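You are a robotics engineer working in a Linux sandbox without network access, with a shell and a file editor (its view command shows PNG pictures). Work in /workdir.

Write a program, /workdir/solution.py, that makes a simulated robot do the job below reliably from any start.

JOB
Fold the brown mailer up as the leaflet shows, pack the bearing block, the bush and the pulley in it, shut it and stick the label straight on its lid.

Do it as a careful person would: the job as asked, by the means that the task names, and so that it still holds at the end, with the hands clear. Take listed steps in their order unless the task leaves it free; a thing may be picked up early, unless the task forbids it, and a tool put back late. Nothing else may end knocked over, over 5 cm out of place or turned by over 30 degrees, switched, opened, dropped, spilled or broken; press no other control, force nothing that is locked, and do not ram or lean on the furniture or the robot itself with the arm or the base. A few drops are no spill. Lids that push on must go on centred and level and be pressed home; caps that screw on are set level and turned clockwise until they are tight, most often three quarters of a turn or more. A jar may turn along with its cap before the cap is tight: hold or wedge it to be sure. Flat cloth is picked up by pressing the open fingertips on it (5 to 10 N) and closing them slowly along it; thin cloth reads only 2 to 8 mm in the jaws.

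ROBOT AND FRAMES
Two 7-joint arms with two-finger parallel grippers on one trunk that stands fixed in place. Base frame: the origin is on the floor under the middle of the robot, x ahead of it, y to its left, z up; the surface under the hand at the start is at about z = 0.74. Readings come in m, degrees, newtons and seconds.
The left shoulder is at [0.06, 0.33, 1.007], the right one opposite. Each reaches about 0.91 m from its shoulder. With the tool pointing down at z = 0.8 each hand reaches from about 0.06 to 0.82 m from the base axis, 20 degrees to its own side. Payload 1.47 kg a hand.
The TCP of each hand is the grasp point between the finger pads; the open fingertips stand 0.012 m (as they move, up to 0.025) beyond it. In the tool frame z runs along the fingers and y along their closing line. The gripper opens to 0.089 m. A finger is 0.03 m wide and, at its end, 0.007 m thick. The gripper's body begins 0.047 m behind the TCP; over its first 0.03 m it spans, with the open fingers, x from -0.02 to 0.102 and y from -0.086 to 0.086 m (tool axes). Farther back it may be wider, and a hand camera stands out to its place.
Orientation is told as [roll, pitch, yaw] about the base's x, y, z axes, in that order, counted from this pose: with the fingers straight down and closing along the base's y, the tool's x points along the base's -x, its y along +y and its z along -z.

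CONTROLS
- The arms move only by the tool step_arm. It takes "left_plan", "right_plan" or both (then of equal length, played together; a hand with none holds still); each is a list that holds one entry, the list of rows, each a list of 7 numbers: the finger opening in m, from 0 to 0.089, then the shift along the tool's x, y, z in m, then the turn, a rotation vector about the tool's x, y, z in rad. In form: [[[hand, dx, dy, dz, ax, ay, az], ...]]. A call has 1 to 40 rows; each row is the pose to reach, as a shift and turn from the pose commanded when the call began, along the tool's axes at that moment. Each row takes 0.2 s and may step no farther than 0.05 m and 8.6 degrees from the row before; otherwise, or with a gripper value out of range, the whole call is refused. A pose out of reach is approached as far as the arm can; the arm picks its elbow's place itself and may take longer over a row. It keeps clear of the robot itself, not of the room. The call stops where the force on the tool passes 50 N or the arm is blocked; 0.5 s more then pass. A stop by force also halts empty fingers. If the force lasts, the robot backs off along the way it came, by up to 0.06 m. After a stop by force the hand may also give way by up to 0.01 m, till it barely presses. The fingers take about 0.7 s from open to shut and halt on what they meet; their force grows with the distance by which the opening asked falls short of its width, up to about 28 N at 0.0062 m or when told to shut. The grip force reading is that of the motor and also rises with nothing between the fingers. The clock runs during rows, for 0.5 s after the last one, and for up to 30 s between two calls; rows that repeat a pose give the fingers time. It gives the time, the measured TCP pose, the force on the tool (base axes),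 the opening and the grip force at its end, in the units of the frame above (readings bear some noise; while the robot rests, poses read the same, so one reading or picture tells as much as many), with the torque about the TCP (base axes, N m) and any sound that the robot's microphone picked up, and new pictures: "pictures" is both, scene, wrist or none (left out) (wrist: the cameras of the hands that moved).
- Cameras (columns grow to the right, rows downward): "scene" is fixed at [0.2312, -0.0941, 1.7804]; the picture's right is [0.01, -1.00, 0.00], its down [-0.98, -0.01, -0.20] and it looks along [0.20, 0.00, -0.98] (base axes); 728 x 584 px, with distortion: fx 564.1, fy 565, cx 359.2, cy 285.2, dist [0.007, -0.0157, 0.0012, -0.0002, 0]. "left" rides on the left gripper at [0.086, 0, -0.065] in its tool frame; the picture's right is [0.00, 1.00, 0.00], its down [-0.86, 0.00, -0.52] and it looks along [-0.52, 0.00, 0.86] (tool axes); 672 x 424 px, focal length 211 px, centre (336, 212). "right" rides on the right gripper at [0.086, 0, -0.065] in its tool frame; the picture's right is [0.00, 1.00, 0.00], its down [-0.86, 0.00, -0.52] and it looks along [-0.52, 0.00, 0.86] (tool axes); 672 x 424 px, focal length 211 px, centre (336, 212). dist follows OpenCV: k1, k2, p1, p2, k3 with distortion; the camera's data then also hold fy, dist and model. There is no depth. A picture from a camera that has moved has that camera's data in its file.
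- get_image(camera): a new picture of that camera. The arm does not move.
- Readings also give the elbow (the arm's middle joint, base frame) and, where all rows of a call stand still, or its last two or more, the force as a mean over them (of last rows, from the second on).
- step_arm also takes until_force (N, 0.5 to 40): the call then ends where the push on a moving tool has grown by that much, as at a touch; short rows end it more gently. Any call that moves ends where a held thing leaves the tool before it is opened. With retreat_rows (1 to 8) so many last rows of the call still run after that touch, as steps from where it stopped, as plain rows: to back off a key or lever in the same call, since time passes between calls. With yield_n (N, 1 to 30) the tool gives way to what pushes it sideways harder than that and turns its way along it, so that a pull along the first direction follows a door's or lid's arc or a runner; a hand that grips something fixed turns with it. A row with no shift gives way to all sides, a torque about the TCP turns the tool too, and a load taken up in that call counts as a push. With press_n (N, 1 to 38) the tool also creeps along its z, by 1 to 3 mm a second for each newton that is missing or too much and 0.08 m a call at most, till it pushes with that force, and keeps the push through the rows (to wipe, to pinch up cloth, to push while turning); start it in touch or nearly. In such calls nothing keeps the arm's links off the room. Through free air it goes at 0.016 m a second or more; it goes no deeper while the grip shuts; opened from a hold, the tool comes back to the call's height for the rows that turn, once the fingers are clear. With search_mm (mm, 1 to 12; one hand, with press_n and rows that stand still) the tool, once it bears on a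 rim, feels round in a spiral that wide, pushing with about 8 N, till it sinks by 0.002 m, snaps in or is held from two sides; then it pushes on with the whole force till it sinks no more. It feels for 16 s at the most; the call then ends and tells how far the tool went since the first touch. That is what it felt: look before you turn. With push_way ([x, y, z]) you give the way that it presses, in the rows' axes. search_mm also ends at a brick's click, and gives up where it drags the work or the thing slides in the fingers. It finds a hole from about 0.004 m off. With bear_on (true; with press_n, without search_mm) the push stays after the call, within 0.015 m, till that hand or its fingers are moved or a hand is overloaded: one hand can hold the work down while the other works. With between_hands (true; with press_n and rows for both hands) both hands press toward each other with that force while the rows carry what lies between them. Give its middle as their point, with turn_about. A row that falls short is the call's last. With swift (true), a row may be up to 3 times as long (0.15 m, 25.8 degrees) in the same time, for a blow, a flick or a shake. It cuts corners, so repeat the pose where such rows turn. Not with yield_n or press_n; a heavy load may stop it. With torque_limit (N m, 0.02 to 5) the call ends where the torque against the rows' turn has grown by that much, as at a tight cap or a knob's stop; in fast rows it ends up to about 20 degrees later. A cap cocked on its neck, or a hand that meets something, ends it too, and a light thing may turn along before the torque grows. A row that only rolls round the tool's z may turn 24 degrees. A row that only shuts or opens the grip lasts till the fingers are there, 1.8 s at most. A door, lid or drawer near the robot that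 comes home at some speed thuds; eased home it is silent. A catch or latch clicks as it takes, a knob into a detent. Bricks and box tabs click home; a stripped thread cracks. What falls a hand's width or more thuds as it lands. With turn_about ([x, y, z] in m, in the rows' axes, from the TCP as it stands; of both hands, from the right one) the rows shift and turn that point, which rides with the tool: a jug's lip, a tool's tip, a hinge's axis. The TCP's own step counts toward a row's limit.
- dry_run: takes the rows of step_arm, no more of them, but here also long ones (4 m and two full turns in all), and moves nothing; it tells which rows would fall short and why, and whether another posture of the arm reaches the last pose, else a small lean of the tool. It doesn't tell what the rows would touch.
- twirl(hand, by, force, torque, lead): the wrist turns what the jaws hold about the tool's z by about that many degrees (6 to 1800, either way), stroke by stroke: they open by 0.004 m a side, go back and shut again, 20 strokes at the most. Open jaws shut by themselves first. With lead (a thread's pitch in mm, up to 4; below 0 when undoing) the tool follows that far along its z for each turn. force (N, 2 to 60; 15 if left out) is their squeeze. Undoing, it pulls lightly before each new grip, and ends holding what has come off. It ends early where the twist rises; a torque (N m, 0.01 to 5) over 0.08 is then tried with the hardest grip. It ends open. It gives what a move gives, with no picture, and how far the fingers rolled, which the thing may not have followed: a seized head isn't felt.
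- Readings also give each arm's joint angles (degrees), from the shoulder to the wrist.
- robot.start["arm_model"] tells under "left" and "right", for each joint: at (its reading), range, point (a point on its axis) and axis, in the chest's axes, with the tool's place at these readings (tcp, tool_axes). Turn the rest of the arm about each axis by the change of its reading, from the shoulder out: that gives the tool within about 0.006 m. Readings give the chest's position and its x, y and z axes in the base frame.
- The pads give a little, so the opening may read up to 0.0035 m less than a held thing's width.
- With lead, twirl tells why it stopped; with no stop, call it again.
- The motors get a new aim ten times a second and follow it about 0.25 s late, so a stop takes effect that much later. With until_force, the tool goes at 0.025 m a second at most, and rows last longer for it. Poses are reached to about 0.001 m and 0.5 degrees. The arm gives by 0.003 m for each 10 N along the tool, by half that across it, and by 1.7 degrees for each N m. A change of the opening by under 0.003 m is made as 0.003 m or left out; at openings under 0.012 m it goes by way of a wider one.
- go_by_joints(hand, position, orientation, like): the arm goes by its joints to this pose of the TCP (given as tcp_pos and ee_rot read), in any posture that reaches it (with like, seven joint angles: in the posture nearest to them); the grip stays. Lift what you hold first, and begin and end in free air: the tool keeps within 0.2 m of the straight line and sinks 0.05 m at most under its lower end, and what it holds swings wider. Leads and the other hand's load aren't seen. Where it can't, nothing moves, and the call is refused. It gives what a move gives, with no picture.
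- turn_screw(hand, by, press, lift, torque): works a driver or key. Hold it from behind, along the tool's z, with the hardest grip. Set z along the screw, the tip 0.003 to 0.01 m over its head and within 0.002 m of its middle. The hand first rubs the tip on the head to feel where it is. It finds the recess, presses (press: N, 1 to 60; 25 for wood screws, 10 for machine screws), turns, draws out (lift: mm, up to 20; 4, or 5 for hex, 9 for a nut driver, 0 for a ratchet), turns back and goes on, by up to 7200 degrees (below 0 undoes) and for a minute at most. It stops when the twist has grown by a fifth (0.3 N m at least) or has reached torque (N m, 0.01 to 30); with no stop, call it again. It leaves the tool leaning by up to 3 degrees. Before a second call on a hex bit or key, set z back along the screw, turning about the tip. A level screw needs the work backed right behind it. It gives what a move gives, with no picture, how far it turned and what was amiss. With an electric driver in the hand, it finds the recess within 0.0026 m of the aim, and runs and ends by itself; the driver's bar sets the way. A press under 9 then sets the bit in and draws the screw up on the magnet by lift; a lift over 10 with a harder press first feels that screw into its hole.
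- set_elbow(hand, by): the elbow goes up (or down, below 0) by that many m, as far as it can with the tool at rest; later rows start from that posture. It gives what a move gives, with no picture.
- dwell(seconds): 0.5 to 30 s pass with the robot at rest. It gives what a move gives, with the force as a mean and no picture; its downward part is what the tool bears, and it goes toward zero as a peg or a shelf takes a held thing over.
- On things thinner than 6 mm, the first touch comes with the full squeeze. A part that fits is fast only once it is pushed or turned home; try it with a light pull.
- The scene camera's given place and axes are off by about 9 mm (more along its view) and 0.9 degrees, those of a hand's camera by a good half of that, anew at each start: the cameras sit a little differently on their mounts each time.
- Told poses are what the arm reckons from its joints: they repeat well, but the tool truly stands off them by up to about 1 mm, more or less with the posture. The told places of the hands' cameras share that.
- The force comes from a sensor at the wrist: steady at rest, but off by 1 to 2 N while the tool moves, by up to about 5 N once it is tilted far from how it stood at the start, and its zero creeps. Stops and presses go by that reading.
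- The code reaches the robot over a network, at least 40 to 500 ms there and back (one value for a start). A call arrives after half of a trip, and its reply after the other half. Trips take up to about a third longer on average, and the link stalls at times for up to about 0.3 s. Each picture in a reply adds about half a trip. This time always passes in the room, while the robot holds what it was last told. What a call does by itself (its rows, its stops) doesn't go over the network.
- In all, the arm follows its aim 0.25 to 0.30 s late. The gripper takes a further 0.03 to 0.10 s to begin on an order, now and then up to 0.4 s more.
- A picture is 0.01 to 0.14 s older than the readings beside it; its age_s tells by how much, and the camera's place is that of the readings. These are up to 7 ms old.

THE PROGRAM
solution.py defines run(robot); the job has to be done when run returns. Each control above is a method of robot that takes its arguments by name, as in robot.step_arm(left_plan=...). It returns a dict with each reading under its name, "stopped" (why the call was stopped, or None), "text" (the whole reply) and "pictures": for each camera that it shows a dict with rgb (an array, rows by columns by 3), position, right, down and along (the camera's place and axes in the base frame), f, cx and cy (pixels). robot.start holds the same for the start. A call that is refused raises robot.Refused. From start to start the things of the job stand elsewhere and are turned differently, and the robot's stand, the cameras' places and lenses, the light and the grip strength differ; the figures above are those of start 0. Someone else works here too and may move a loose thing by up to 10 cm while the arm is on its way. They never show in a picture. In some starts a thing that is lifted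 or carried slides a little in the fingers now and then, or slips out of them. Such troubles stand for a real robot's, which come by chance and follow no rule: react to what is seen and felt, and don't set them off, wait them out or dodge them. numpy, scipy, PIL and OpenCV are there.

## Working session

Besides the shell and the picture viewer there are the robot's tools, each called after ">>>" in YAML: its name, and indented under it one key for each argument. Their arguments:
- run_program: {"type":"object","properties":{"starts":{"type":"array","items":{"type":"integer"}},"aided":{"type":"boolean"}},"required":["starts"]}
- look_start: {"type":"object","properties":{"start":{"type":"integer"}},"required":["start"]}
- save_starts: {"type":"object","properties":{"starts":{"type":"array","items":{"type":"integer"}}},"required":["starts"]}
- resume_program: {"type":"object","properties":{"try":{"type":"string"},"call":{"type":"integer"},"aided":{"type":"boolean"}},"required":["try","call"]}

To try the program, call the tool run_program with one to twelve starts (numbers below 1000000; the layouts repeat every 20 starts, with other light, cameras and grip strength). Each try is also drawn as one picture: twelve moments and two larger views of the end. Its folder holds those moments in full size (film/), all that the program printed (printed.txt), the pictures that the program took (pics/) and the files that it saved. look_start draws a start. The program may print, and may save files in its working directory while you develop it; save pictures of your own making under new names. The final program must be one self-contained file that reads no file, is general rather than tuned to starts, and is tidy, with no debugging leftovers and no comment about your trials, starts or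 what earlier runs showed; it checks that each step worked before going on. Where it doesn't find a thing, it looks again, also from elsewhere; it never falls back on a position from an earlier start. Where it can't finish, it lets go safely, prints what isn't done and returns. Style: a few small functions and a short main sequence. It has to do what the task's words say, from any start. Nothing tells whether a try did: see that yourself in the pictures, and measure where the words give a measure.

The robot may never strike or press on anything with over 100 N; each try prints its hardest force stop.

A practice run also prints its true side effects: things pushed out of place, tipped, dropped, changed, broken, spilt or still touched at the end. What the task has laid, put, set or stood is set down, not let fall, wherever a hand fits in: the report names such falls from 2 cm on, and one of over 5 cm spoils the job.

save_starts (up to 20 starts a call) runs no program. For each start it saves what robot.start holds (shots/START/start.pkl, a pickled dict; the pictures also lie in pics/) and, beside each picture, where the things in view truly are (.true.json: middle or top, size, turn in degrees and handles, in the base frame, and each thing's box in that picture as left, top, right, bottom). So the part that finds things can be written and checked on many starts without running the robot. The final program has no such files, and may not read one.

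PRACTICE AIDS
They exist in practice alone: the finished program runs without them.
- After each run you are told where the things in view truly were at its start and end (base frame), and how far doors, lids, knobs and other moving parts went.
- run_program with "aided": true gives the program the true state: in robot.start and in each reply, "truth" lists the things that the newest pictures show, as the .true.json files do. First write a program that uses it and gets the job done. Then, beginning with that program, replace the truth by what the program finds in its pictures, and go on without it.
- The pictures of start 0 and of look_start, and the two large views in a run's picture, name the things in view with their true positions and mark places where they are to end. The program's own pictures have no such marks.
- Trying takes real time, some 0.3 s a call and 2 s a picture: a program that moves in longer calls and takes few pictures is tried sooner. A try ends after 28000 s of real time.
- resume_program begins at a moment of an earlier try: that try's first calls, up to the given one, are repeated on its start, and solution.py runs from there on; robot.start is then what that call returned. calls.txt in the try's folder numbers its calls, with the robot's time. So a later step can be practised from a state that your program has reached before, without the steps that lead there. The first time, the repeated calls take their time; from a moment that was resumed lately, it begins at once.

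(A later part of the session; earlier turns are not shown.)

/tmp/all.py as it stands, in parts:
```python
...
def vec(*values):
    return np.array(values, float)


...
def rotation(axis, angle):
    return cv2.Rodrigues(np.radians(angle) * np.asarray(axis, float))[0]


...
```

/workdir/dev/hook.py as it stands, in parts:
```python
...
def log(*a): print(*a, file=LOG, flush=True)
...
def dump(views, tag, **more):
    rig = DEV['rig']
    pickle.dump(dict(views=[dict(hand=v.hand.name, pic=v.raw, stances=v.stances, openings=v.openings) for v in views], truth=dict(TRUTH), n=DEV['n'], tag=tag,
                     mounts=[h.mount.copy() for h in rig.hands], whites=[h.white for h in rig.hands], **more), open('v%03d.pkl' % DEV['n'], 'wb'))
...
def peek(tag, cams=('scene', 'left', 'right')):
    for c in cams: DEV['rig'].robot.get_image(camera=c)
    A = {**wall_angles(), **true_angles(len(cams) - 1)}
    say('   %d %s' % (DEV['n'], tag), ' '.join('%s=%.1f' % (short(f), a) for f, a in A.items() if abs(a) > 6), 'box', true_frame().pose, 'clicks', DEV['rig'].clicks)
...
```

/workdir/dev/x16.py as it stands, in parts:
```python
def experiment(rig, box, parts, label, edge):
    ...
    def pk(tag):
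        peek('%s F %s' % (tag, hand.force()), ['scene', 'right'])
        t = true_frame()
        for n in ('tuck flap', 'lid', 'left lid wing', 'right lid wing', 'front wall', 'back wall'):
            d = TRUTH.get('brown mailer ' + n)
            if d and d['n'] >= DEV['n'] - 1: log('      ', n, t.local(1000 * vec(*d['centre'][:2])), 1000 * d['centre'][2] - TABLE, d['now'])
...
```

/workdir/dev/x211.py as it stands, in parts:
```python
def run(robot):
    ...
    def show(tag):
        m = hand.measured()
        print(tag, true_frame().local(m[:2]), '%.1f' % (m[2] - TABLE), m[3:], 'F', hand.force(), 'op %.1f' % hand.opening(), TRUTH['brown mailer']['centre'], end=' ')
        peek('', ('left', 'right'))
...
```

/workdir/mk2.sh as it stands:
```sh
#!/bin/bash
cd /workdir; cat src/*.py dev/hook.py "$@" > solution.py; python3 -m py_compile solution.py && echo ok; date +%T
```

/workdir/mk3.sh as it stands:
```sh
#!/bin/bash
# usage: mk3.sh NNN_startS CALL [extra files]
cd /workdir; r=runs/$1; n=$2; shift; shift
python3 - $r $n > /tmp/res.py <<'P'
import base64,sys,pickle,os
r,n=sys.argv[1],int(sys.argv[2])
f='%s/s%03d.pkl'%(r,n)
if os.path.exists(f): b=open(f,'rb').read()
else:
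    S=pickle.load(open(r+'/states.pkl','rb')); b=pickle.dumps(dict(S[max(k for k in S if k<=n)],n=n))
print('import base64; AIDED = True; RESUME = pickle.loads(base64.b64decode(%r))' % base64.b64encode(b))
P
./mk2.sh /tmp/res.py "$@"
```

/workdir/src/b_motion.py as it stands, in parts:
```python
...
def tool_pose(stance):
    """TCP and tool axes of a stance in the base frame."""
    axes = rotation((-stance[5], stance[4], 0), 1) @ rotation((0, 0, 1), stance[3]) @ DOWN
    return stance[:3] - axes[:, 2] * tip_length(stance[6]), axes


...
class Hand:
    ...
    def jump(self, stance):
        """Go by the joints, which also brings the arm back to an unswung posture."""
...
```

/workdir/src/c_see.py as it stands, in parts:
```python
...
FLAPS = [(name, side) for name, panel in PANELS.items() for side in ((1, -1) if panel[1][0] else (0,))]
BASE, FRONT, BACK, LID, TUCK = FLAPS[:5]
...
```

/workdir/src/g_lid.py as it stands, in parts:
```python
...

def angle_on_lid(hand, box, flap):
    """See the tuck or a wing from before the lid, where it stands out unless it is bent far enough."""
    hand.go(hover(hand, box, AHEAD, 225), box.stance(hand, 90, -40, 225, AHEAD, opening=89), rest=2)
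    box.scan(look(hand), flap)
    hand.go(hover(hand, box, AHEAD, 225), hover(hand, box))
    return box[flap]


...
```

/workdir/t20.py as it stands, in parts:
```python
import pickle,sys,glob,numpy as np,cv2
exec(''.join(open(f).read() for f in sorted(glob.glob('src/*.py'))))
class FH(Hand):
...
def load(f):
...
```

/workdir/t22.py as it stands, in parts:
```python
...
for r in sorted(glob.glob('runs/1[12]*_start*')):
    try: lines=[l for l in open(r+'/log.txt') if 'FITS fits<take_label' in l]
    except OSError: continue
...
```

```bash
cd /workdir; cat > t32.py <<'E'
import glob,re,pickle,numpy as np
exec(''.join(open(f).read() for f in sorted(glob.glob('src/*.py'))))
for d in sorted(glob.glob('runs/1[2-5]*_start*')):
    try: S=pickle.load(open(d+'/states.pkl','rb')); L=open(d+'/log.txt').read().split('\n')
    except Exception: continue
    out=[]; k=0
    for i,l in enumerate(L):
        if 'angle_on_lid' in l:
            k+=1
            if k%2==0:
                n=int(l.split()[0]); s=S.get(n)
                if s is None: continue
                def tr(f):
                    nm='brown mailer ' + {0: '', 1: 'left ', -1: 'right '}[f[1]] + {'tuck': 'tuck flap', 'wing': 'lid wing'}[f[0]]
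                    return s['truth'].get(nm,{}).get('now',-1)
                f=[f for f in (('wing',-1),('wing',1),TUCK) if f in s['loose']][0]
                out.append('%s%d=%.0f/%.0f'%(f[0][0],f[1],s['pose'][3+FLAPS.index(f)],tr(f)))
    if out: print(d[5:],*out)
E
python3 t32.py; cat > dev/x216.py <<'E'
def experiment(rig, box, parts, label, edge):
    peek('before', ('scene',))
    print(rig.reply['left_joint angles'], rig.reply['left_elbow'])
    rig.left.jump(rig.left.stance)
    print(rig.reply['left_joint angles'], rig.reply['left_elbow'])
    peek('after', ('scene',))
    pickle.dump(rig.robot.start, open('start.pkl', 'wb'))
E
./mk3.sh 152_start69 358 dev/x216.py
```

```text
132_start57 t0=0/-0 w-1=0/0 w-1=0/0 w-1=-1/0 w-1=-3/0 w-1=92/91
152_start21 t0=64/61 w1=96/91 w-1=92/89
152_start35 t0=60/59 w1=88/91 w-1=92/92
152_start39 t0=64/60 w1=92/92 w-1=92/92
152_start64 t0=64/61 w1=92/92 w-1=92/92
152_start65 t0=60/61 w1=92/91 w-1=92/91
152_start69 t0=64/62 w1=92/92 w-1=68/66
ok
00:28:06
```

>>> resume_program:
  try: "152_start69"
  call: 358
  aided: true

```text
start 69: the program ran to its end; ended at 871 s after 3 calls; force stops 1, the hardest at 50 N; side effects: none; picture: runs/153_start69/film.png
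truly, at the start (base frame, m): brown mailer middle [0.481, -0.018, 0.741], turned 7.0 degrees; bearing block middle [0.335, 0.265, 0.748], turned -49.0 degrees; brown mailer inside top [0.48, -0.014, 0.743], turned 7.0 degrees; bush middle [0.349, 0.419, 0.748], turned -90.0 degrees; pulley middle [0.576, 0.288, 0.748], turned -41.0 degrees; label middle [0.31, -0.226, 0.815], turned -118.0 degrees; brown mailer front wall middle [0.491, -0.102, 0.741], turned to 0.0 degrees (shut 90.0, open 0.0); brown mailer left front ear middle [0.373, -0.115, 0.741], turned to -0.0 degrees (shut 90.0, open 0.0); brown mailer left outer wall middle [0.352, -0.033, 0.741], turned to -0.0 degrees (shut 90.0, open 0.0); label feeder middle [0.354, -0.25, 0.777], turned -118.0 degrees; brown mailer left wall top middle [0.317, -0.037, 0.741], turned to 0.0 degrees (shut 90.0, open 0.0); brown mailer tuck flap middle [0.451, 0.23, 0.741], turned to -0.0 degrees (shut 90.0, open 0.0); brown mailer right front ear middle [0.609, -0.087, 0.741], turned to -0.0 degrees (shut 90.0, open 0.0); brown mailer back wall middle [0.47, 0.067, 0.741], turned to -0.0 degrees (shut 90.0, open 0.0); brown mailer left back ear middle [0.353, 0.052, 0.741], turned to 0.0 degrees (shut 90.0, open 0.0); brown mailer right outer wall middle [0.61, -0.002, 0.741], turned to -0.0 degrees (shut 90.0, open 0.0)
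truly, at the end (base frame, m): brown mailer middle [0.468, 0.144, 0.741], turned 99.0 degrees; bearing block middle [0.46, 0.197, 0.751], turned 5.0 degrees; brown mailer inside top [0.464, 0.143, 0.743], turned 99.0 degrees; bush middle [0.445, 0.142, 0.751], turned -52.0 degrees; pulley middle [0.484, 0.104, 0.751], turned -35.0 degrees; label middle [0.31, -0.226, 0.815], turned -118.0 degrees; brown mailer left lid wing middle [0.45, 0.054, 0.857], turned to 91.9 degrees (shut 90.0, open 0.0); brown mailer left wall top middle [0.483, 0.05, 0.805], turned to 84.8 degrees (shut 90.0, open 0.0); brown mailer right lid wing middle [0.423, 0.224, 0.857], turned to 92.6 degrees (shut 90.0, open 0.0); brown mailer right wall top middle [0.452, 0.238, 0.805], turned to 86.6 degrees (shut 90.0, open 0.0); brown mailer left outer wall middle [0.483, 0.047, 0.773], turned to 89.6 degrees (shut 90.0, open 0.0); brown mailer left inner wall middle [0.482, 0.054, 0.774], turned to 94.5 degrees (shut 90.0, open 0.0); brown mailer left back ear middle [0.453, 0.045, 0.772], turned to 89.5 degrees (shut 90.0, open 0.0); brown mailer right front ear middle [0.483, 0.243, 0.772], turned to 89.5 degrees (shut 90.0, open 0.0); brown mailer left front ear middle [0.513, 0.055, 0.772], turned to 89.5 degrees (shut 90.0, open 0.0); brown mailer right outer wall middle [0.452, 0.241, 0.773], turned to 89.6 degrees (shut 90.0, open 0.0)
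truly, parts that move: brown mailer front wall turns from 90 (shut) to 0 (open) degrees: 0 at the start, 0 to 140.6 on the way, 89.5 at the end; brown mailer left front ear turns from 90 (shut) to 0 (open) degrees: -0 at the start, -8.7 to 164.7 on the way, 89.5 at the end; brown mailer left outer wall turns from 90 (shut) to 0 (open) degrees: -0 at the start, -0.1 to 90.5 on the way, 89.6 at the end; brown mailer left wall top turns from 90 (shut) to 0 (open) degrees: 0 at the start, -0.6 to 86 on the way, 84.8 at the end; brown mailer tuck flap turns from 90 (shut) to 0 (open) degrees: -0 at the start, -0 to 117.8 on the way, 61.3 at the end; brown mailer right front ear turns from 90 (shut) to 0 (open) degrees: -0 at the start, -8.7 to 163.2 on the way, 89.5 at the end; brown mailer back wall turns from 90 (shut) to 0 (open) degrees: -0 at the start, -0 to 142.8 on the way, 89.7 at the end; brown mailer left back ear turns from 90 (shut) to 0 (open) degrees: 0 at the start, -13.9 to 164.8 on the way, 89.5 at the end
   359 before fw=90.7 bw=90.2 feL=89.5 beL=89.5 owR=89.6 owL=89.6 rR=84.8 rL=86.6 iwR=94.5 iwL=92.7 wR=92.0 wL=92.5 box [471.  165.   92.3] clicks 2
[77.3, 69.6, -106.7, 123.3, 63.6, 92.1, 40.4] [0.1681, 0.078, 1.1231]
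[2.9, -4.5, -5.4, 129.7, -0.5, 54.6, 87.8] [0.089, 0.3328, 1.3031]
   361 after fw=89.7 bw=106.1 feR=89.5 feL=89.5 beR=89.5 owR=89.6 owL=89.6 rR=84.8 rL=86.6 iwR=94.5 wR=91.9 wL=92.6 box [468.  144.   99.2] clicks 2
steps  end@361
label [-340.1  215. ] yaw -37 [0.815, 0.816]
```

```bash
cd /workdir; cat > t33.py <<'E'
import glob,pickle,numpy as np
exec(''.join(open(f).read() for f in sorted(glob.glob('src/*.py'))))
S=pickle.load(open(sorted(glob.glob('shots/*/start.pkl'))[0],'rb')); M=S['arm_model']['left']
J=M['joints'] if 'joints' in M else M
def fk(q):
    R,t=np.eye(3),np.zeros(3); pts=[]
    for j,a in zip(J,q):
        ax,p=vec(*j['axis']),1000*vec(*j['point']); r=rotation(ax,a-j['at'])
        pts.append(R@p+t+(0,0,1007))
        t=t+R@(p-r@p); R=R@r
    return R@(1000*vec(*M['tcp']))+t+(0,0,1007), R@np.array(M['tool_axes']).T, pts
if __name__=='__main__':
    print(M.keys(), [j['range'] for j in J])
    a,b=vec(77.3,69.6,-106.7,123.3,63.6,92.1,40.4),vec(2.9,-4.5,-5.4,129.7,-0.5,54.6,87.8)
    np.set_printoptions(precision=0,suppress=True)
    for s in np.linspace(0,1,9):
        p,R,pts=fk(a+s*(b-a)); print(p-(0,0,740),(100*R[:,2]),pts[3]-(0,0,740))
E
python3 t33.py
```

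```text
Traceback (most recent call last):
  File "/workdir/t33.py", line 13, in <module>
    print(M.keys(), [j['range'] for j in J])
                     ~^^^^^^^^^
TypeError: string indices must be integers, not 'str'
```

```bash
cd /workdir; python3 -c "
import glob,pickle
S=pickle.load(open(sorted(glob.glob('shots/*/start.pkl'))[0],'rb')); print(S['arm_model']['left'])"
```

```text
{'at': [66.43, -18.28, -44.19, 112.55, -12.79, 80.98, -154.21], 'range': [[-175.0, 175.0], [-116.0, 118.0], [-175.0, 175.0], [-3.0, 181.0], [-175.0, 175.0], [-95.0, 178.0], [-175.0, 175.0]], 'point': [[0.06, 0.33, 0.0], [0.06, 0.33, 0.0], [0.0232, 0.4142, 0.2782], [0.0711, 0.3961, 0.29], [0.3939, 0.2594, 0.3111], [0.3939, 0.2594, 0.3111], [0.4623, 0.2264, 0.2141]], 'axis': [[0.0, 0.0, -1.0], [0.9165, 0.3999, 0.0], [0.1254, -0.2875, -0.9495], [0.3925, 0.8934, -0.2186], [-0.8896, 0.4291, 0.1565], [0.4345, 0.9007, 0.0001], [-0.0002, 0.0, 1.0]], 'slides': [False, False, False, False, False, False, False], 'tcp': [0.4624, 0.2264, 0.0643], 'tool_axes': [[-1.0, -0.0007, -0.0002], [-0.0007, 1.0, 0.0], [0.0002, 0.0, -1.0]]}
```

```bash
cd /workdir; cat > t33.py <<'E'
import glob,pickle,numpy as np
exec(''.join(open(f).read() for f in sorted(glob.glob('src/*.py'))))
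S=pickle.load(open(sorted(glob.glob('shots/*/start.pkl'))[0],'rb')); M=S['arm_model']['left']
def fk(q):
    R,t=np.eye(3),np.zeros(3); pts=[]
    for at,p,ax,a in zip(M['at'],M['point'],M['axis'],q):
        ax,p=vec(*ax),1000*vec(*p); r=rotation(ax/np.linalg.norm(ax),a-at)
        pts.append(R@p+t+(0,0,1007))
        t=t+R@(p-r@p); R=R@r
    return R@(1000*vec(*M['tcp']))+t+(0,0,1007), R@np.array(M['tool_axes']).T, pts
def ik(stance,q3,q0):
    tcp,ax=tool_pose(stance)
    def res(q):
        p,R,_=fk(q); return np.r_[p-tcp,200*(R-ax).ravel(),q[2]-q3]
    return least_squares(res,q0).x
if __name__=='__main__':
    a,b=vec(77.3,69.6,-106.7,123.3,63.6,92.1,40.4),vec(2.9,-4.5,-5.4,129.7,-0.5,54.6,87.8)
    np.set_printoptions(precision=0,suppress=True)
    for s in np.linspace(0,1,9):
        p,R,pts=fk(a+s*(b-a)); print(p-(0,0,740),(100*R[:,2]),pts[3]-(0,0,740))
    for z in (170,290):
      for q3 in (-50,-65,-80,-95,-107,50,70,90):
        st=vec(450,366,740+z,270,0,0,89)
        qb=ik(st,0,b); qa=qb
        for v in np.linspace(0,q3,8): qa=ik(st,v,qa)
        P=np.array([fk(qa+s*(qb-qa))[0] for s in np.linspace(0,1,11)]); d=P-P[0]; i=np.argmax(np.linalg.norm(d,axis=1))
        print(z,q3,qa,'swing',d[i],'minz',d[:,2].min().round())
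E
python3 t33.py
```

```text
[491. 350. 182.] [  -1.    0. -100.] [168.  78. 383.]
[453. 393. 117.] [-21.  -7. -98.] [203. 115. 415.]
[416. 407.  71.] [-36. -15. -92.] [225. 158. 445.]
[392. 401.  43.] [-45. -21. -87.] [234. 203. 473.]
[387. 385.  34.] [-48. -24. -84.] [228. 246. 498.]
[399. 369.  44.] [-45. -23. -86.] [208. 284. 521.]
[425. 357.  72.] [-36. -18. -91.] [177. 313. 540.]
[458. 351. 119.] [-21. -11. -97.] [136. 330. 555.]
[490. 349. 182.] [   0.   -0. -100.] [ 89. 333. 563.]
170 -50 [ 47. -18. -50. 137. -17.  57.  98.] swing [ 1.  2. 13.] minz -0.0
170 -65 [ 65. -30. -65. 136. -31.  62. 109.] swing [ 0.  6. 39.] minz 0.0
170 -80 [ 81. -52. -72. 133. -50.  77. 125.] swing [-12.  12.  92.] minz 0.0
170 -95 [ 81. -51. -72. 132. -49.  76. 124.] swing [-12.  11.  92.] minz 0.0
170 -107 [ 81. -49. -73. 132. -49.  75. 123.] swing [-12.  11.  91.] minz 0.0
170 50 [-58. -19.  50. 137.  17.  57.  71.] swing [ 1. -2. 13.] minz -0.0
170 70 [-85. -42.  70. 134.  42.  69.  51.] swing [ -2. -10.  67.] minz 0.0
170 90 [-91. -51.  72. 132.  50.  76.  45.] swing [-10. -14.  92.] minz 0.0
290 -50 [ 57. -29. -50. 121. -22.  80. 105.] swing [-7.  1. 25.] minz -0.0
290 -65 [ 82. -51. -59. 118. -42.  93. 123.] swing [-32.   3.  74.] minz 0.0
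290 -80 [ 82. -50. -60. 118. -41.  93. 122.] swing [-32.   3.  74.] minz 0.0
290 -95 [ 82. -49. -61. 117. -41.  93. 121.] swing [-33.   3.  74.] minz 0.0
290 -107 [ 82. -48. -62. 116. -40.  92. 120.] swing [-33.   3.  74.] minz 0.0
290 50 [-68. -29.  50. 121.  23.  80.  64.] swing [-7. -2. 25.] minz -0.0
290 70 [-92. -51.  59. 118.  42.  93.  47.] swing [-31.  -9.  74.] minz 0.0
290 90 [-93. -49.  60. 117.  41.  93.  48.] swing [-32.  -9.  74.] minz 0.0
```

```bash
cd /workdir; grep -n "jump" src/*.py; for r in 69 35; do grep -B4 -A2 "passed its limit" runs/152_start$r/log.txt | head -7 | cut -c1-150; done; echo; grep -h "squeeze<flatten_side" runs/152_start*/log.txt | awk '{printf "%s %s | ", $4, substr($0, index($0,"tip"), 75); if (NR%3==0) print ""}' | sed 's/err \[[^]]*\]//g; s/q3[^|]*//g; s/tip//g' | cut -c1-200
```

```text
src/b_motion.py:89:    def jump(self, stance):
src/d_place.py:28:                hand.jump(hand.stance)
217 t=542 roll_side<close_side r tip [219.4  -0.4] 11.7 err [ 0.3 -0.4 -0.4] F [-0.2  0.4] 0.4 op 35.6 q3 15 q7 -2 
218 t=548 roll_side<close_side r tip [48.3  0.4] 109.7 err [ 0.6  0.4 -1.6] F [ 0.4 -0. ] 1.4 op 35.9 q3 14 q7 29 
219 t=553 roll_side<close_side r tip [79.9  0.5] 77.8 err [-0.1  0.5 -0.7] F [0.1 0.3] 1.4 op 58.0 q3 2 q7 46 
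220 t=555 roll_side<close_side r tip [82.7 -1.5] 59.4 err [ 1.5 -1.5 22.4] F [13.4 14.2] 40.7 op 47.3 q3 3 q7 45 
221 t=558 squeeze<flatten_side r tip [89.6 -2.3] 65.7 err [-0.  0.  0.] F [-0.2  0.7] 2.7 op 42.1 q3 8 q7 37 stopped in row 7 (right hand): the force 
222 t=560 close_side<fold r tip [90.  -1.9] 42.9 err [ 0.3  0.4 -2.1] F [ 0.6 -0.8] 1.5 op 88.9 q3 8 q7 36 
223 t=562 back_off<stand_back r tip [ 89.3 -30.1] 98.2 err [ 1.1 -0.1 -1.8] F [-0.1  0. ] 0.2 op 88.9 q3 8 q7 37 
200 t=459 roll_side<close_side r tip [218.9   0.1] 11.7 err [-0.1  0.1 -0.5] F [-0.1  0.7] 0.6 op 35.7 q3 -20 q7 -20 
201 t=466 roll_side<close_side r tip [47.2  0.7] 111.2 err [-0.5  0.7 -0.1] F [0.1 0.3] 1.7 op 35.7 q3 -16 q7 14 
202 t=470 roll_side<close_side r tip [80.3  0.5] 78.6 err [0.3 0.5 0.1] F [0.6 0.1] 1.9 op 58.3 q3 -27 q7 33 
203 t=473 roll_side<close_side r tip [83.6 -0.9] 58.1 err [ 2.4 -0.9 21.1] F [13.5 15.3] 40.2 op 47.6 q3 -26 q7 31 
204 t=476 squeeze<flatten_side r tip [95.4  0.1] 62.0 err [-0.  0.  0.] F [1.2 1.2] 3.0 op 36.5 q3 -16 q7 24 stopped in row 8 (right hand): the force 
205 t=478 close_side<fold r tip [96.9  0. ] 43.6 err [ 1.5 -0.1 -1.4] F [2.2 0.5] 2.2 op 88.7 q3 -15 q7 24 
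206 t=479 back_off<stand_back r tip [ 97.1 -31.9] 97.8 err [ 1.9  0.2 -2.2] F [1.5 0.2] 1.0 op 88.7 q3 -15 q7 26 

l  [88.2 25. ] 27.2  F [-2.  -2.3] 3.3 op 22.4 | l  [85.8 24.5] 16.6  F [0.5 3.9] 29.3 op 39.6 | l  [86.9 25.8] 25.8  F [0.9 1. ] 0.4 op 27.6 | 
r  [86.7 24.7] 25.3  F [-3.7 -3.2] 1.2 op 24.0 | r  [84.9 22.8] 17.2  F [ 0.  -1.5] 27.1 op 39.6 | r  [86.  25.5] 26.0  F [ 0.3 -0.5] -0.5 op 29.6 | 
l  [88.4 23.6] 27.4  F [-3.5 -3.7] 2.4 op 24.1 | l  [88.8 21.9] 17.3  F [ 4.1 -1.5] 27.1 op 40.0 | l  [87.1 26.1] 26.4  F [0.1 1.1] 0.1 op 29.3 | 
r  [95.4  0.1] 62.0  F [1.2 1.2] 3.0 op 36.5 | r  [79.7 17.8] 37.0  F [-10.4 -11.6] 10.3 op 53.1 | r  [83.6 22.1] 22.1  F [-1.3 -2.7] 31.7 op 43.2 | 
r  [85.2 25.1] 26.4  F [-1.3 -3. ] -0.6 op 35.1 | l  [88.4 27. ] 25.8  F [-2.1  2. ] 0.2 op 23.9 | l  [86.1 23.1] 17.4  F [0.  1.7] 25.5 op 37.2 | 
l  [86.  26.2] 25.9  F [0.5 0.7] -0.9 op 29.6 | r  [88.7 26.2] 26.6  F [-1.   0.5] 0.9 op 21.7 | r  [87.  22.5] 17.3  F [ 0.1 -0.5] 26.2 op 40.1 | 
r  [86.1 26.2] 26.2  F [-0.4  0.2] 0.2 op 28.9 | l  [88.4 24.4] 28.0  F [-0.3 -2.8] 3.8 op 22.7 | l  [86.5 23.3] 17.4  F [2.7 5.7] 29.1 op 39.9 | 
l  [86.8 25.2] 26.0  F [-0.2  0.4] -0.8 op 29.0 | r  [88.8 25.8] 26.5  F [-1.4  0.8] 0.1 op 23.1 | r  [86.7 23.6] 16.1  F [-1.7 -1. ] 23.1 op 37.1 | 
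r  [86.6 25.9] 26.2  F [-0.3  0.7] -0.7 op 28.7 | l  [87.9 25.3] 27.3  F [-3.1 -2.6] 1.9 op 23.3 | l  [86.3 23.8] 17.2  F [-0.9  3.4] 32.1 op 39.6 | 
l  [86.5 25.8] 25.5  F [-0.3  1.1] 0.4 op 28.9 | r  [88.6 26.4] 25.9  F [-2.4  1.8] 1.2 op 23.3 | r  [86.6 22.9] 17.2  F [-0.   1.2] 26.0 op 37.4 | 
r  [86.6 25.7] 26.3  F [0.1 1.1] 0.8 op 29.2 | l  [88.5 25.7] 27.0  F [-2.4  1.6] 1.9 op 22.1 | l  [87.  22.6] 17.0  F [0.5 1.4] 25.1 op 40.0 | 
l  [86.6 25.8] 26.3  F [0.2 0.7] 0.2 op 28.9 | r  [89.6 -2.3] 65.7  F [-0.2  0.7] 2.7 op 42.1 | r  [87.8 26.5] 27.6  F [-3.2 -2.1] 1.5 op 23.7 | 
r  [85.9 24. ] 17.4  F [-2.  -2.7] 25.3 op 39.5 | r  [86.2 26.2] 26.2  F [ 0.1 -0.3] 0.2 op 29.1 | 
```

```bash
cd /workdir && wc -l src/*.py && cat src/a_head.py src/b_motion.py
```

```text
   45 src/a_head.py
  240 src/b_motion.py
  294 src/c_see.py
  222 src/d_place.py
  260 src/e_fold.py
  124 src/f_pack.py
   96 src/g_lid.py
  114 src/h_label.py
   28 src/i_main.py
 1423 total
"""Fold a cardboard mailer, pack three parts in it, shut it and label it.

Lengths are in mm and angles in degrees. The mailer's frame has its origin on the table under the
middle of the base panel, x along the box and y toward the lid. A stance is seven numbers: the
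place of the fingertips, the turn of the hand, its lean along x and y, and the finger opening.
"""
import re
from contextlib import suppress
from itertools import takewhile

import cv2
import numpy as np
from scipy.optimize import least_squares
from scipy.spatial.transform import Rotation

TABLE = 740.0
REACH = 695.0  # of a wrist from its shoulder
OUTWARD, AHEAD, INWARD = 0.0, -90.0, -180.0  # where the hand's camera stands out
DOWN = np.diag([-1.0, 1.0, -1.0])


class Trouble(Exception):
    """A step did not work."""


def vec(*values):
    return np.array(values, float)


def heading(angle):
    return vec(np.cos(np.radians(angle)), np.sin(np.radians(angle)))


def rotation(axis, angle):
    return cv2.Rodrigues(np.radians(angle) * np.asarray(axis, float))[0]


def turned(xy, angle):
    return np.asarray(xy, float) @ rotation((0, 0, 1), angle)[:2, :2].T


def wrap(angle, period=360.0):
    return (angle + period / 2) % period - period / 2


# ---------------------------------------------------------------- moving the arms

def tip_length(opening):
    """How far the fingertips stand beyond the TCP."""
    return np.sqrt(55.0 ** 2 - (opening / 2 - 8.9) ** 2) - 29.77


def tool_pose(stance):
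    """TCP and tool axes of a stance in the base frame."""
    axes = rotation((-stance[5], stance[4], 0), 1) @ rotation((0, 0, 1), stance[3]) @ DOWN
    return stance[:3] - axes[:, 2] * tip_length(stance[6]), axes


def natural_joints(side, stance):
    """Joint angles of an unswung posture that comes near a stance."""
    tcp, axes = tool_pose(stance)
    wrist = tcp - 250 * axes[:, 2] - vec(60, -330 * side, 0)
    bearing = np.degrees(np.arctan2(wrist[1], wrist[0]))
    return [side * bearing, 0, 0, 115, 0, 65, np.clip(side * (bearing - stance[3]) - 180, -170, 170)]


def row_count(change, step):
    """How many rows a change of stance takes."""
    lean = np.hypot(*change[4:6])
    shift = np.linalg.norm(change[:3]) + 0.45 * lean + 0.3 * abs(change[6])
    only_rolls = np.abs(np.delete(change, 3)).max() < 1e-6
    return int(max(shift / step, np.hypot(change[3], lean) / (23 if only_rolls else 8.2)) - 1e-6) + 1


class Hand:
    def __init__(self, rig, name):
        self.rig, self.name = rig, name
        self.side = 1 if name == 'right' else -1
        self.shoulder = vec(60, -330 * self.side)
        turn = -self.side * (rig.reply[name + '_joint angles'][6] + 180)
        self.stance = vec(0, 0, 0, turn, 0, 0, np.clip(self.opening(), 0, 89))
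        self.zero, self.mount, self.white = np.zeros(3), np.zeros(6), None
        self.resync()

    def measured(self):
        reply = self.rig.reply
        axes = Rotation.from_euler('xyz', reply[self.name + '_ee_rot'], degrees=True).as_matrix() @ DOWN
        back = -axes[:, 2]
        lean = back[:2] / np.sinc(np.arccos(min(back[2], 1)) / np.pi) * 180 / np.pi
        flat = rotation((lean[1], -lean[0], 0), 1) @ axes @ DOWN
        turn = self.stance[3] + wrap(np.degrees(np.arctan2(flat[1, 0], flat[0, 0])) - self.stance[3])
        tip = 1000 * vec(*reply[self.name + '_tcp_pos']) - back * tip_length(self.stance[6])
        return np.r_[tip, turn, lean, self.stance[6]]

    def resync(self):
        self.stance = self.measured()

    def force(self):
        reply = self.rig.reply
        return vec(*reply.get(self.name + '_mean force', reply[self.name + '_force'])) - self.zero

    def opening(self):
        return 1000 * self.rig.reply[self.name + '_opening']

    def holds(self):
        return self.opening() > self.stance[6] + 3

    def solids(self):
        """The corners of generous shapes round each finger and round the gripper's body."""
        tcp, axes = tool_pose(self.stance)
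        pad, tip = self.opening() / 2, tip_length(self.opening())
        finger = vec(*[(x, y, z) for x in (-22, 22) for y, z in ((pad - 6, tip + 6), (pad + 14, tip + 6), (pad / 2 - 6, -55), (pad + 60, -55))])
        body = np.mgrid[-45:46:90, -55:56:110, -400:-39:360].reshape(3, -1).T
        return tcp + vec(finger, finger * (1, -1, 1), body) @ axes.T

    def shifted(self, x=0, y=0, z=0, opening=None):
        stance = self.stance + vec(x, y, z, 0, 0, 0, 0)
        stance[6] = stance[6] if opening is None else opening
        return stance

    def rows(self, ways, step=45.0):
        """Rows along stances; a way is a stance, or a stance with the longest step toward it."""
        rows, last = [], self.stance
        for way in ways:
            goal, longest = way if isinstance(way, tuple) else (way, step)
            rows += list(np.linspace(last, goal, row_count(goal - last, longest) + 1)[1:])
            last = goal
        return rows

    def go(self, *ways, step=45.0, rest=0, **options):
        rows = self.rows(ways, step)
        return self.rig.play({self: rows + [(rows or [self.stance])[-1]] * rest}, **options)

    def jump(self, stance):
        """Go by the joints, which also brings the arm back to an unswung posture."""
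        tcp, axes = tool_pose(np.r_[stance[:6], self.stance[6]])
        self.rig.order(
            self.rig.robot.go_by_joints, hand=self.name, position=(tcp / 1000).tolist(),
            orientation=Rotation.from_matrix(axes @ DOWN).as_euler('xyz', degrees=True).tolist(),
            like=[float(q) for q in natural_joints(self.side, stance)])
        self.stance = np.r_[stance[:6], self.stance[6]]

    def give(self, force):
        """How far the arm yields to a force on the fingertips."""
        reach = self.stance[:2] - self.shoulder
        axes = rotation((0, 0, 1), np.degrees(np.arctan2(reach[1], reach[0])))
        far = np.linalg.norm(reach) / 500
        return axes @ vec((0.68, 0, 0.36 * far), (0, 0.7 * far ** 2, 0), (0.36 * far, 0, 0.68 * far)) @ axes.T @ force

    def tare(self):
        self.zero = self.zero + self.force()

    def bear(self, force, within):
        """Lean on what the fingertips touch until it pushes back with this force."""
        touch = self.stance[:3]
        for _ in range(4):
            missing = force - self.force()
            if np.linalg.norm(missing) < within:
                return
            self.go(self.shifted(*-self.give(missing)), step=4, rest=2)
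            if np.linalg.norm(self.measured()[:3] - touch) > 9:
                raise Trouble('the fingertips found no hold')

    def pushing(self, stance, down):
        """The stance to ask for so that the fingertips press down there with this force."""
        return stance - np.r_[self.give(vec(0, 0, down)), 0, 0, 0, 0]

    def back_off(self):
        """Take the load off, let go and draw the fingers back along their length."""
        touch = np.r_[self.measured()[:3], self.stance[3:]]
        touch[6] = max(touch[6], 18 * (self.opening() > 1.5))
        back = -tool_pose(touch)[1][:, 2]
        way = np.clip((TABLE + 100 - touch[2]) / max(back[2], 0.1), 0, 110)
        self.go((touch, 10), touch + np.r_[way * back, 0, 0, 0, 0], step=30)

    def astray(self):
        """Whether the elbow has wandered far from its natural place, or the tool from its stance."""
        return abs(self.rig.reply[self.name + '_joint angles'][2]) > 50 or np.abs(self.measured() - self.stance).max() > 1.5


class Rig:
    def __init__(self, robot):
        self.robot, self.reply, self.clicks = robot, robot.start, 0
        self.hands = self.left, self.right = Hand(self, 'left'), Hand(self, 'right')

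    def other(self, hand):
        return self.left if hand is self.right else self.right

    def order(self, control, **arguments):
        try:
            self.reply = control(**arguments)
        except self.robot.Refused as refusal:
            raise Trouble(f'a move was refused: {refusal}')

    def together(self, *ways, **options):
        """Move both hands in step; a way is their stances, or these with the longest step toward them."""
        plans = {hand: [hand.stance] for hand in self.hands}
        for way in ways + ways[-1:]:
            stances, step = way if isinstance(way, tuple) else (way, 45)
            count = max(row_count(stances[hand] - plans[hand][-1], step) for hand in self.hands)
            for hand, rows in plans.items():
                rows += list(np.linspace(rows[-1], stances[hand], count + 1)[1:])
        return self.play({hand: rows[1:] for hand, rows in plans.items()}, **options)

    def play(self, plans, **options):
        """Play rows for one hand or both. Tells whether the call ended at a touch."""
        length = max(len(rows) for rows in plans.values())
        plans = {hand: rows + (rows or [hand.stance])[-1:] * (length - len(rows)) for hand, rows in plans.items()}
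        done = 0
        while done < length:
            call = {}
            for hand, rows in plans.items():
                tcp, axes = tool_pose(hand.stance)
                call[hand.name + '_plan'] = [[
                    [row[6] / 1000, *(axes.T @ (pose[0] - tcp) / 1000), *Rotation.from_matrix(axes.T @ pose[1]).as_rotvec()]
                    for row, pose in ((row, tool_pose(row)) for row in rows[done:done + 40])]]
            call = {key: np.array(plan).tolist() for key, plan in call.items()}
            self.order(self.robot.step_arm, **call, **options)
            self.clicks += ' '.join(re.findall('heard:.*', self.reply['text'])).count('click')
            stopped = self.reply['stopped'] or ''
            short = 'out of reach' in self.reply['text']
            found = re.search(r'row (\d+)', self.reply['text']) if stopped or short else None
            done = done + int(found.group(1)) if found else min(done + 40, length)
            for hand, rows in plans.items():
                hand.stance = rows[done - 1].copy()
            if 'held thing left' in stopped:  # a stop also takes the load off the idle hand
                plans = {hand: plans.get(hand, [hand.stance] * length) for hand in self.hands}
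            for hand in self.hands if stopped else plans if short else ():
                hand.resync()
            if short:
                raise Trouble('a pose is out of reach')
            if 'held thing left' in stopped:
                done -= 1
            elif stopped and 'until_force' in options and 'limit' not in stopped:
                return True
            elif stopped:
                raise Trouble('the arm was stopped: ' + stopped)
        return False


class Frame:
    """A place and a turn on the table. For a hand, x counts toward that hand's own side."""

    def __init__(self, *pose):
        self.pose = vec(*pose)

    @property
    def origin(self):
        return self.pose[:2]

    @property
    def yaw(self):
        return self.pose[2]

    def local(self, xy):
        return turned(xy - self.origin, -self.yaw)

    def point(self, x, y, z=0.0):
        return np.r_[self.origin + turned((x, y), self.yaw), TABLE + z]

    def lies_at(self, frame, distance, angle):
        return np.abs(frame.local(self.origin)).max() < distance and abs(wrap(self.yaw - frame.yaw)) < angle

    def direction(self, hand, x, y):
        return np.r_[turned((-hand.side * x, y), self.yaw), 0]

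    def stance(self, hand, x, y, z, turn, lean=(0, 0), opening=0):
        """The stance whose lowest fingertip corner is at height z; far out, the hand leans to get there."""
        stance = np.r_[self.point(-hand.side * x, y, z), wrap(self.yaw - 90) - hand.side * (270 + turn),
                       self.direction(hand, *lean)[:2], opening]
        reach = stance[:2] + 4.3 * stance[4:6] - hand.shoulder
        stance[4:6] -= reach * max(0.0, 1 - REACH / np.linalg.norm(reach)) / 4.3
        stance[2] += np.abs(tool_pose(stance)[1][2, :2]) @ (15, 7 + opening / 2)
        return stance

    def centred(self, hand, x, y, z, *rest):
        """The stance with the point between the fingertips at height z."""
        stance = self.stance(hand, x, y, z, *rest)
        stance[2] = TABLE + z
        return stance

    def padded(self, hand, x, z, opening, lean, finger):
        """The stance with the tip of the outer (1) or inner (-1) finger's pad at x and z."""
        x, z = vec(x, z) - finger * opening / 2 * heading(-lean)
        return self.centred(hand, x, 0, z, AHEAD, (lean, 0), opening)
```

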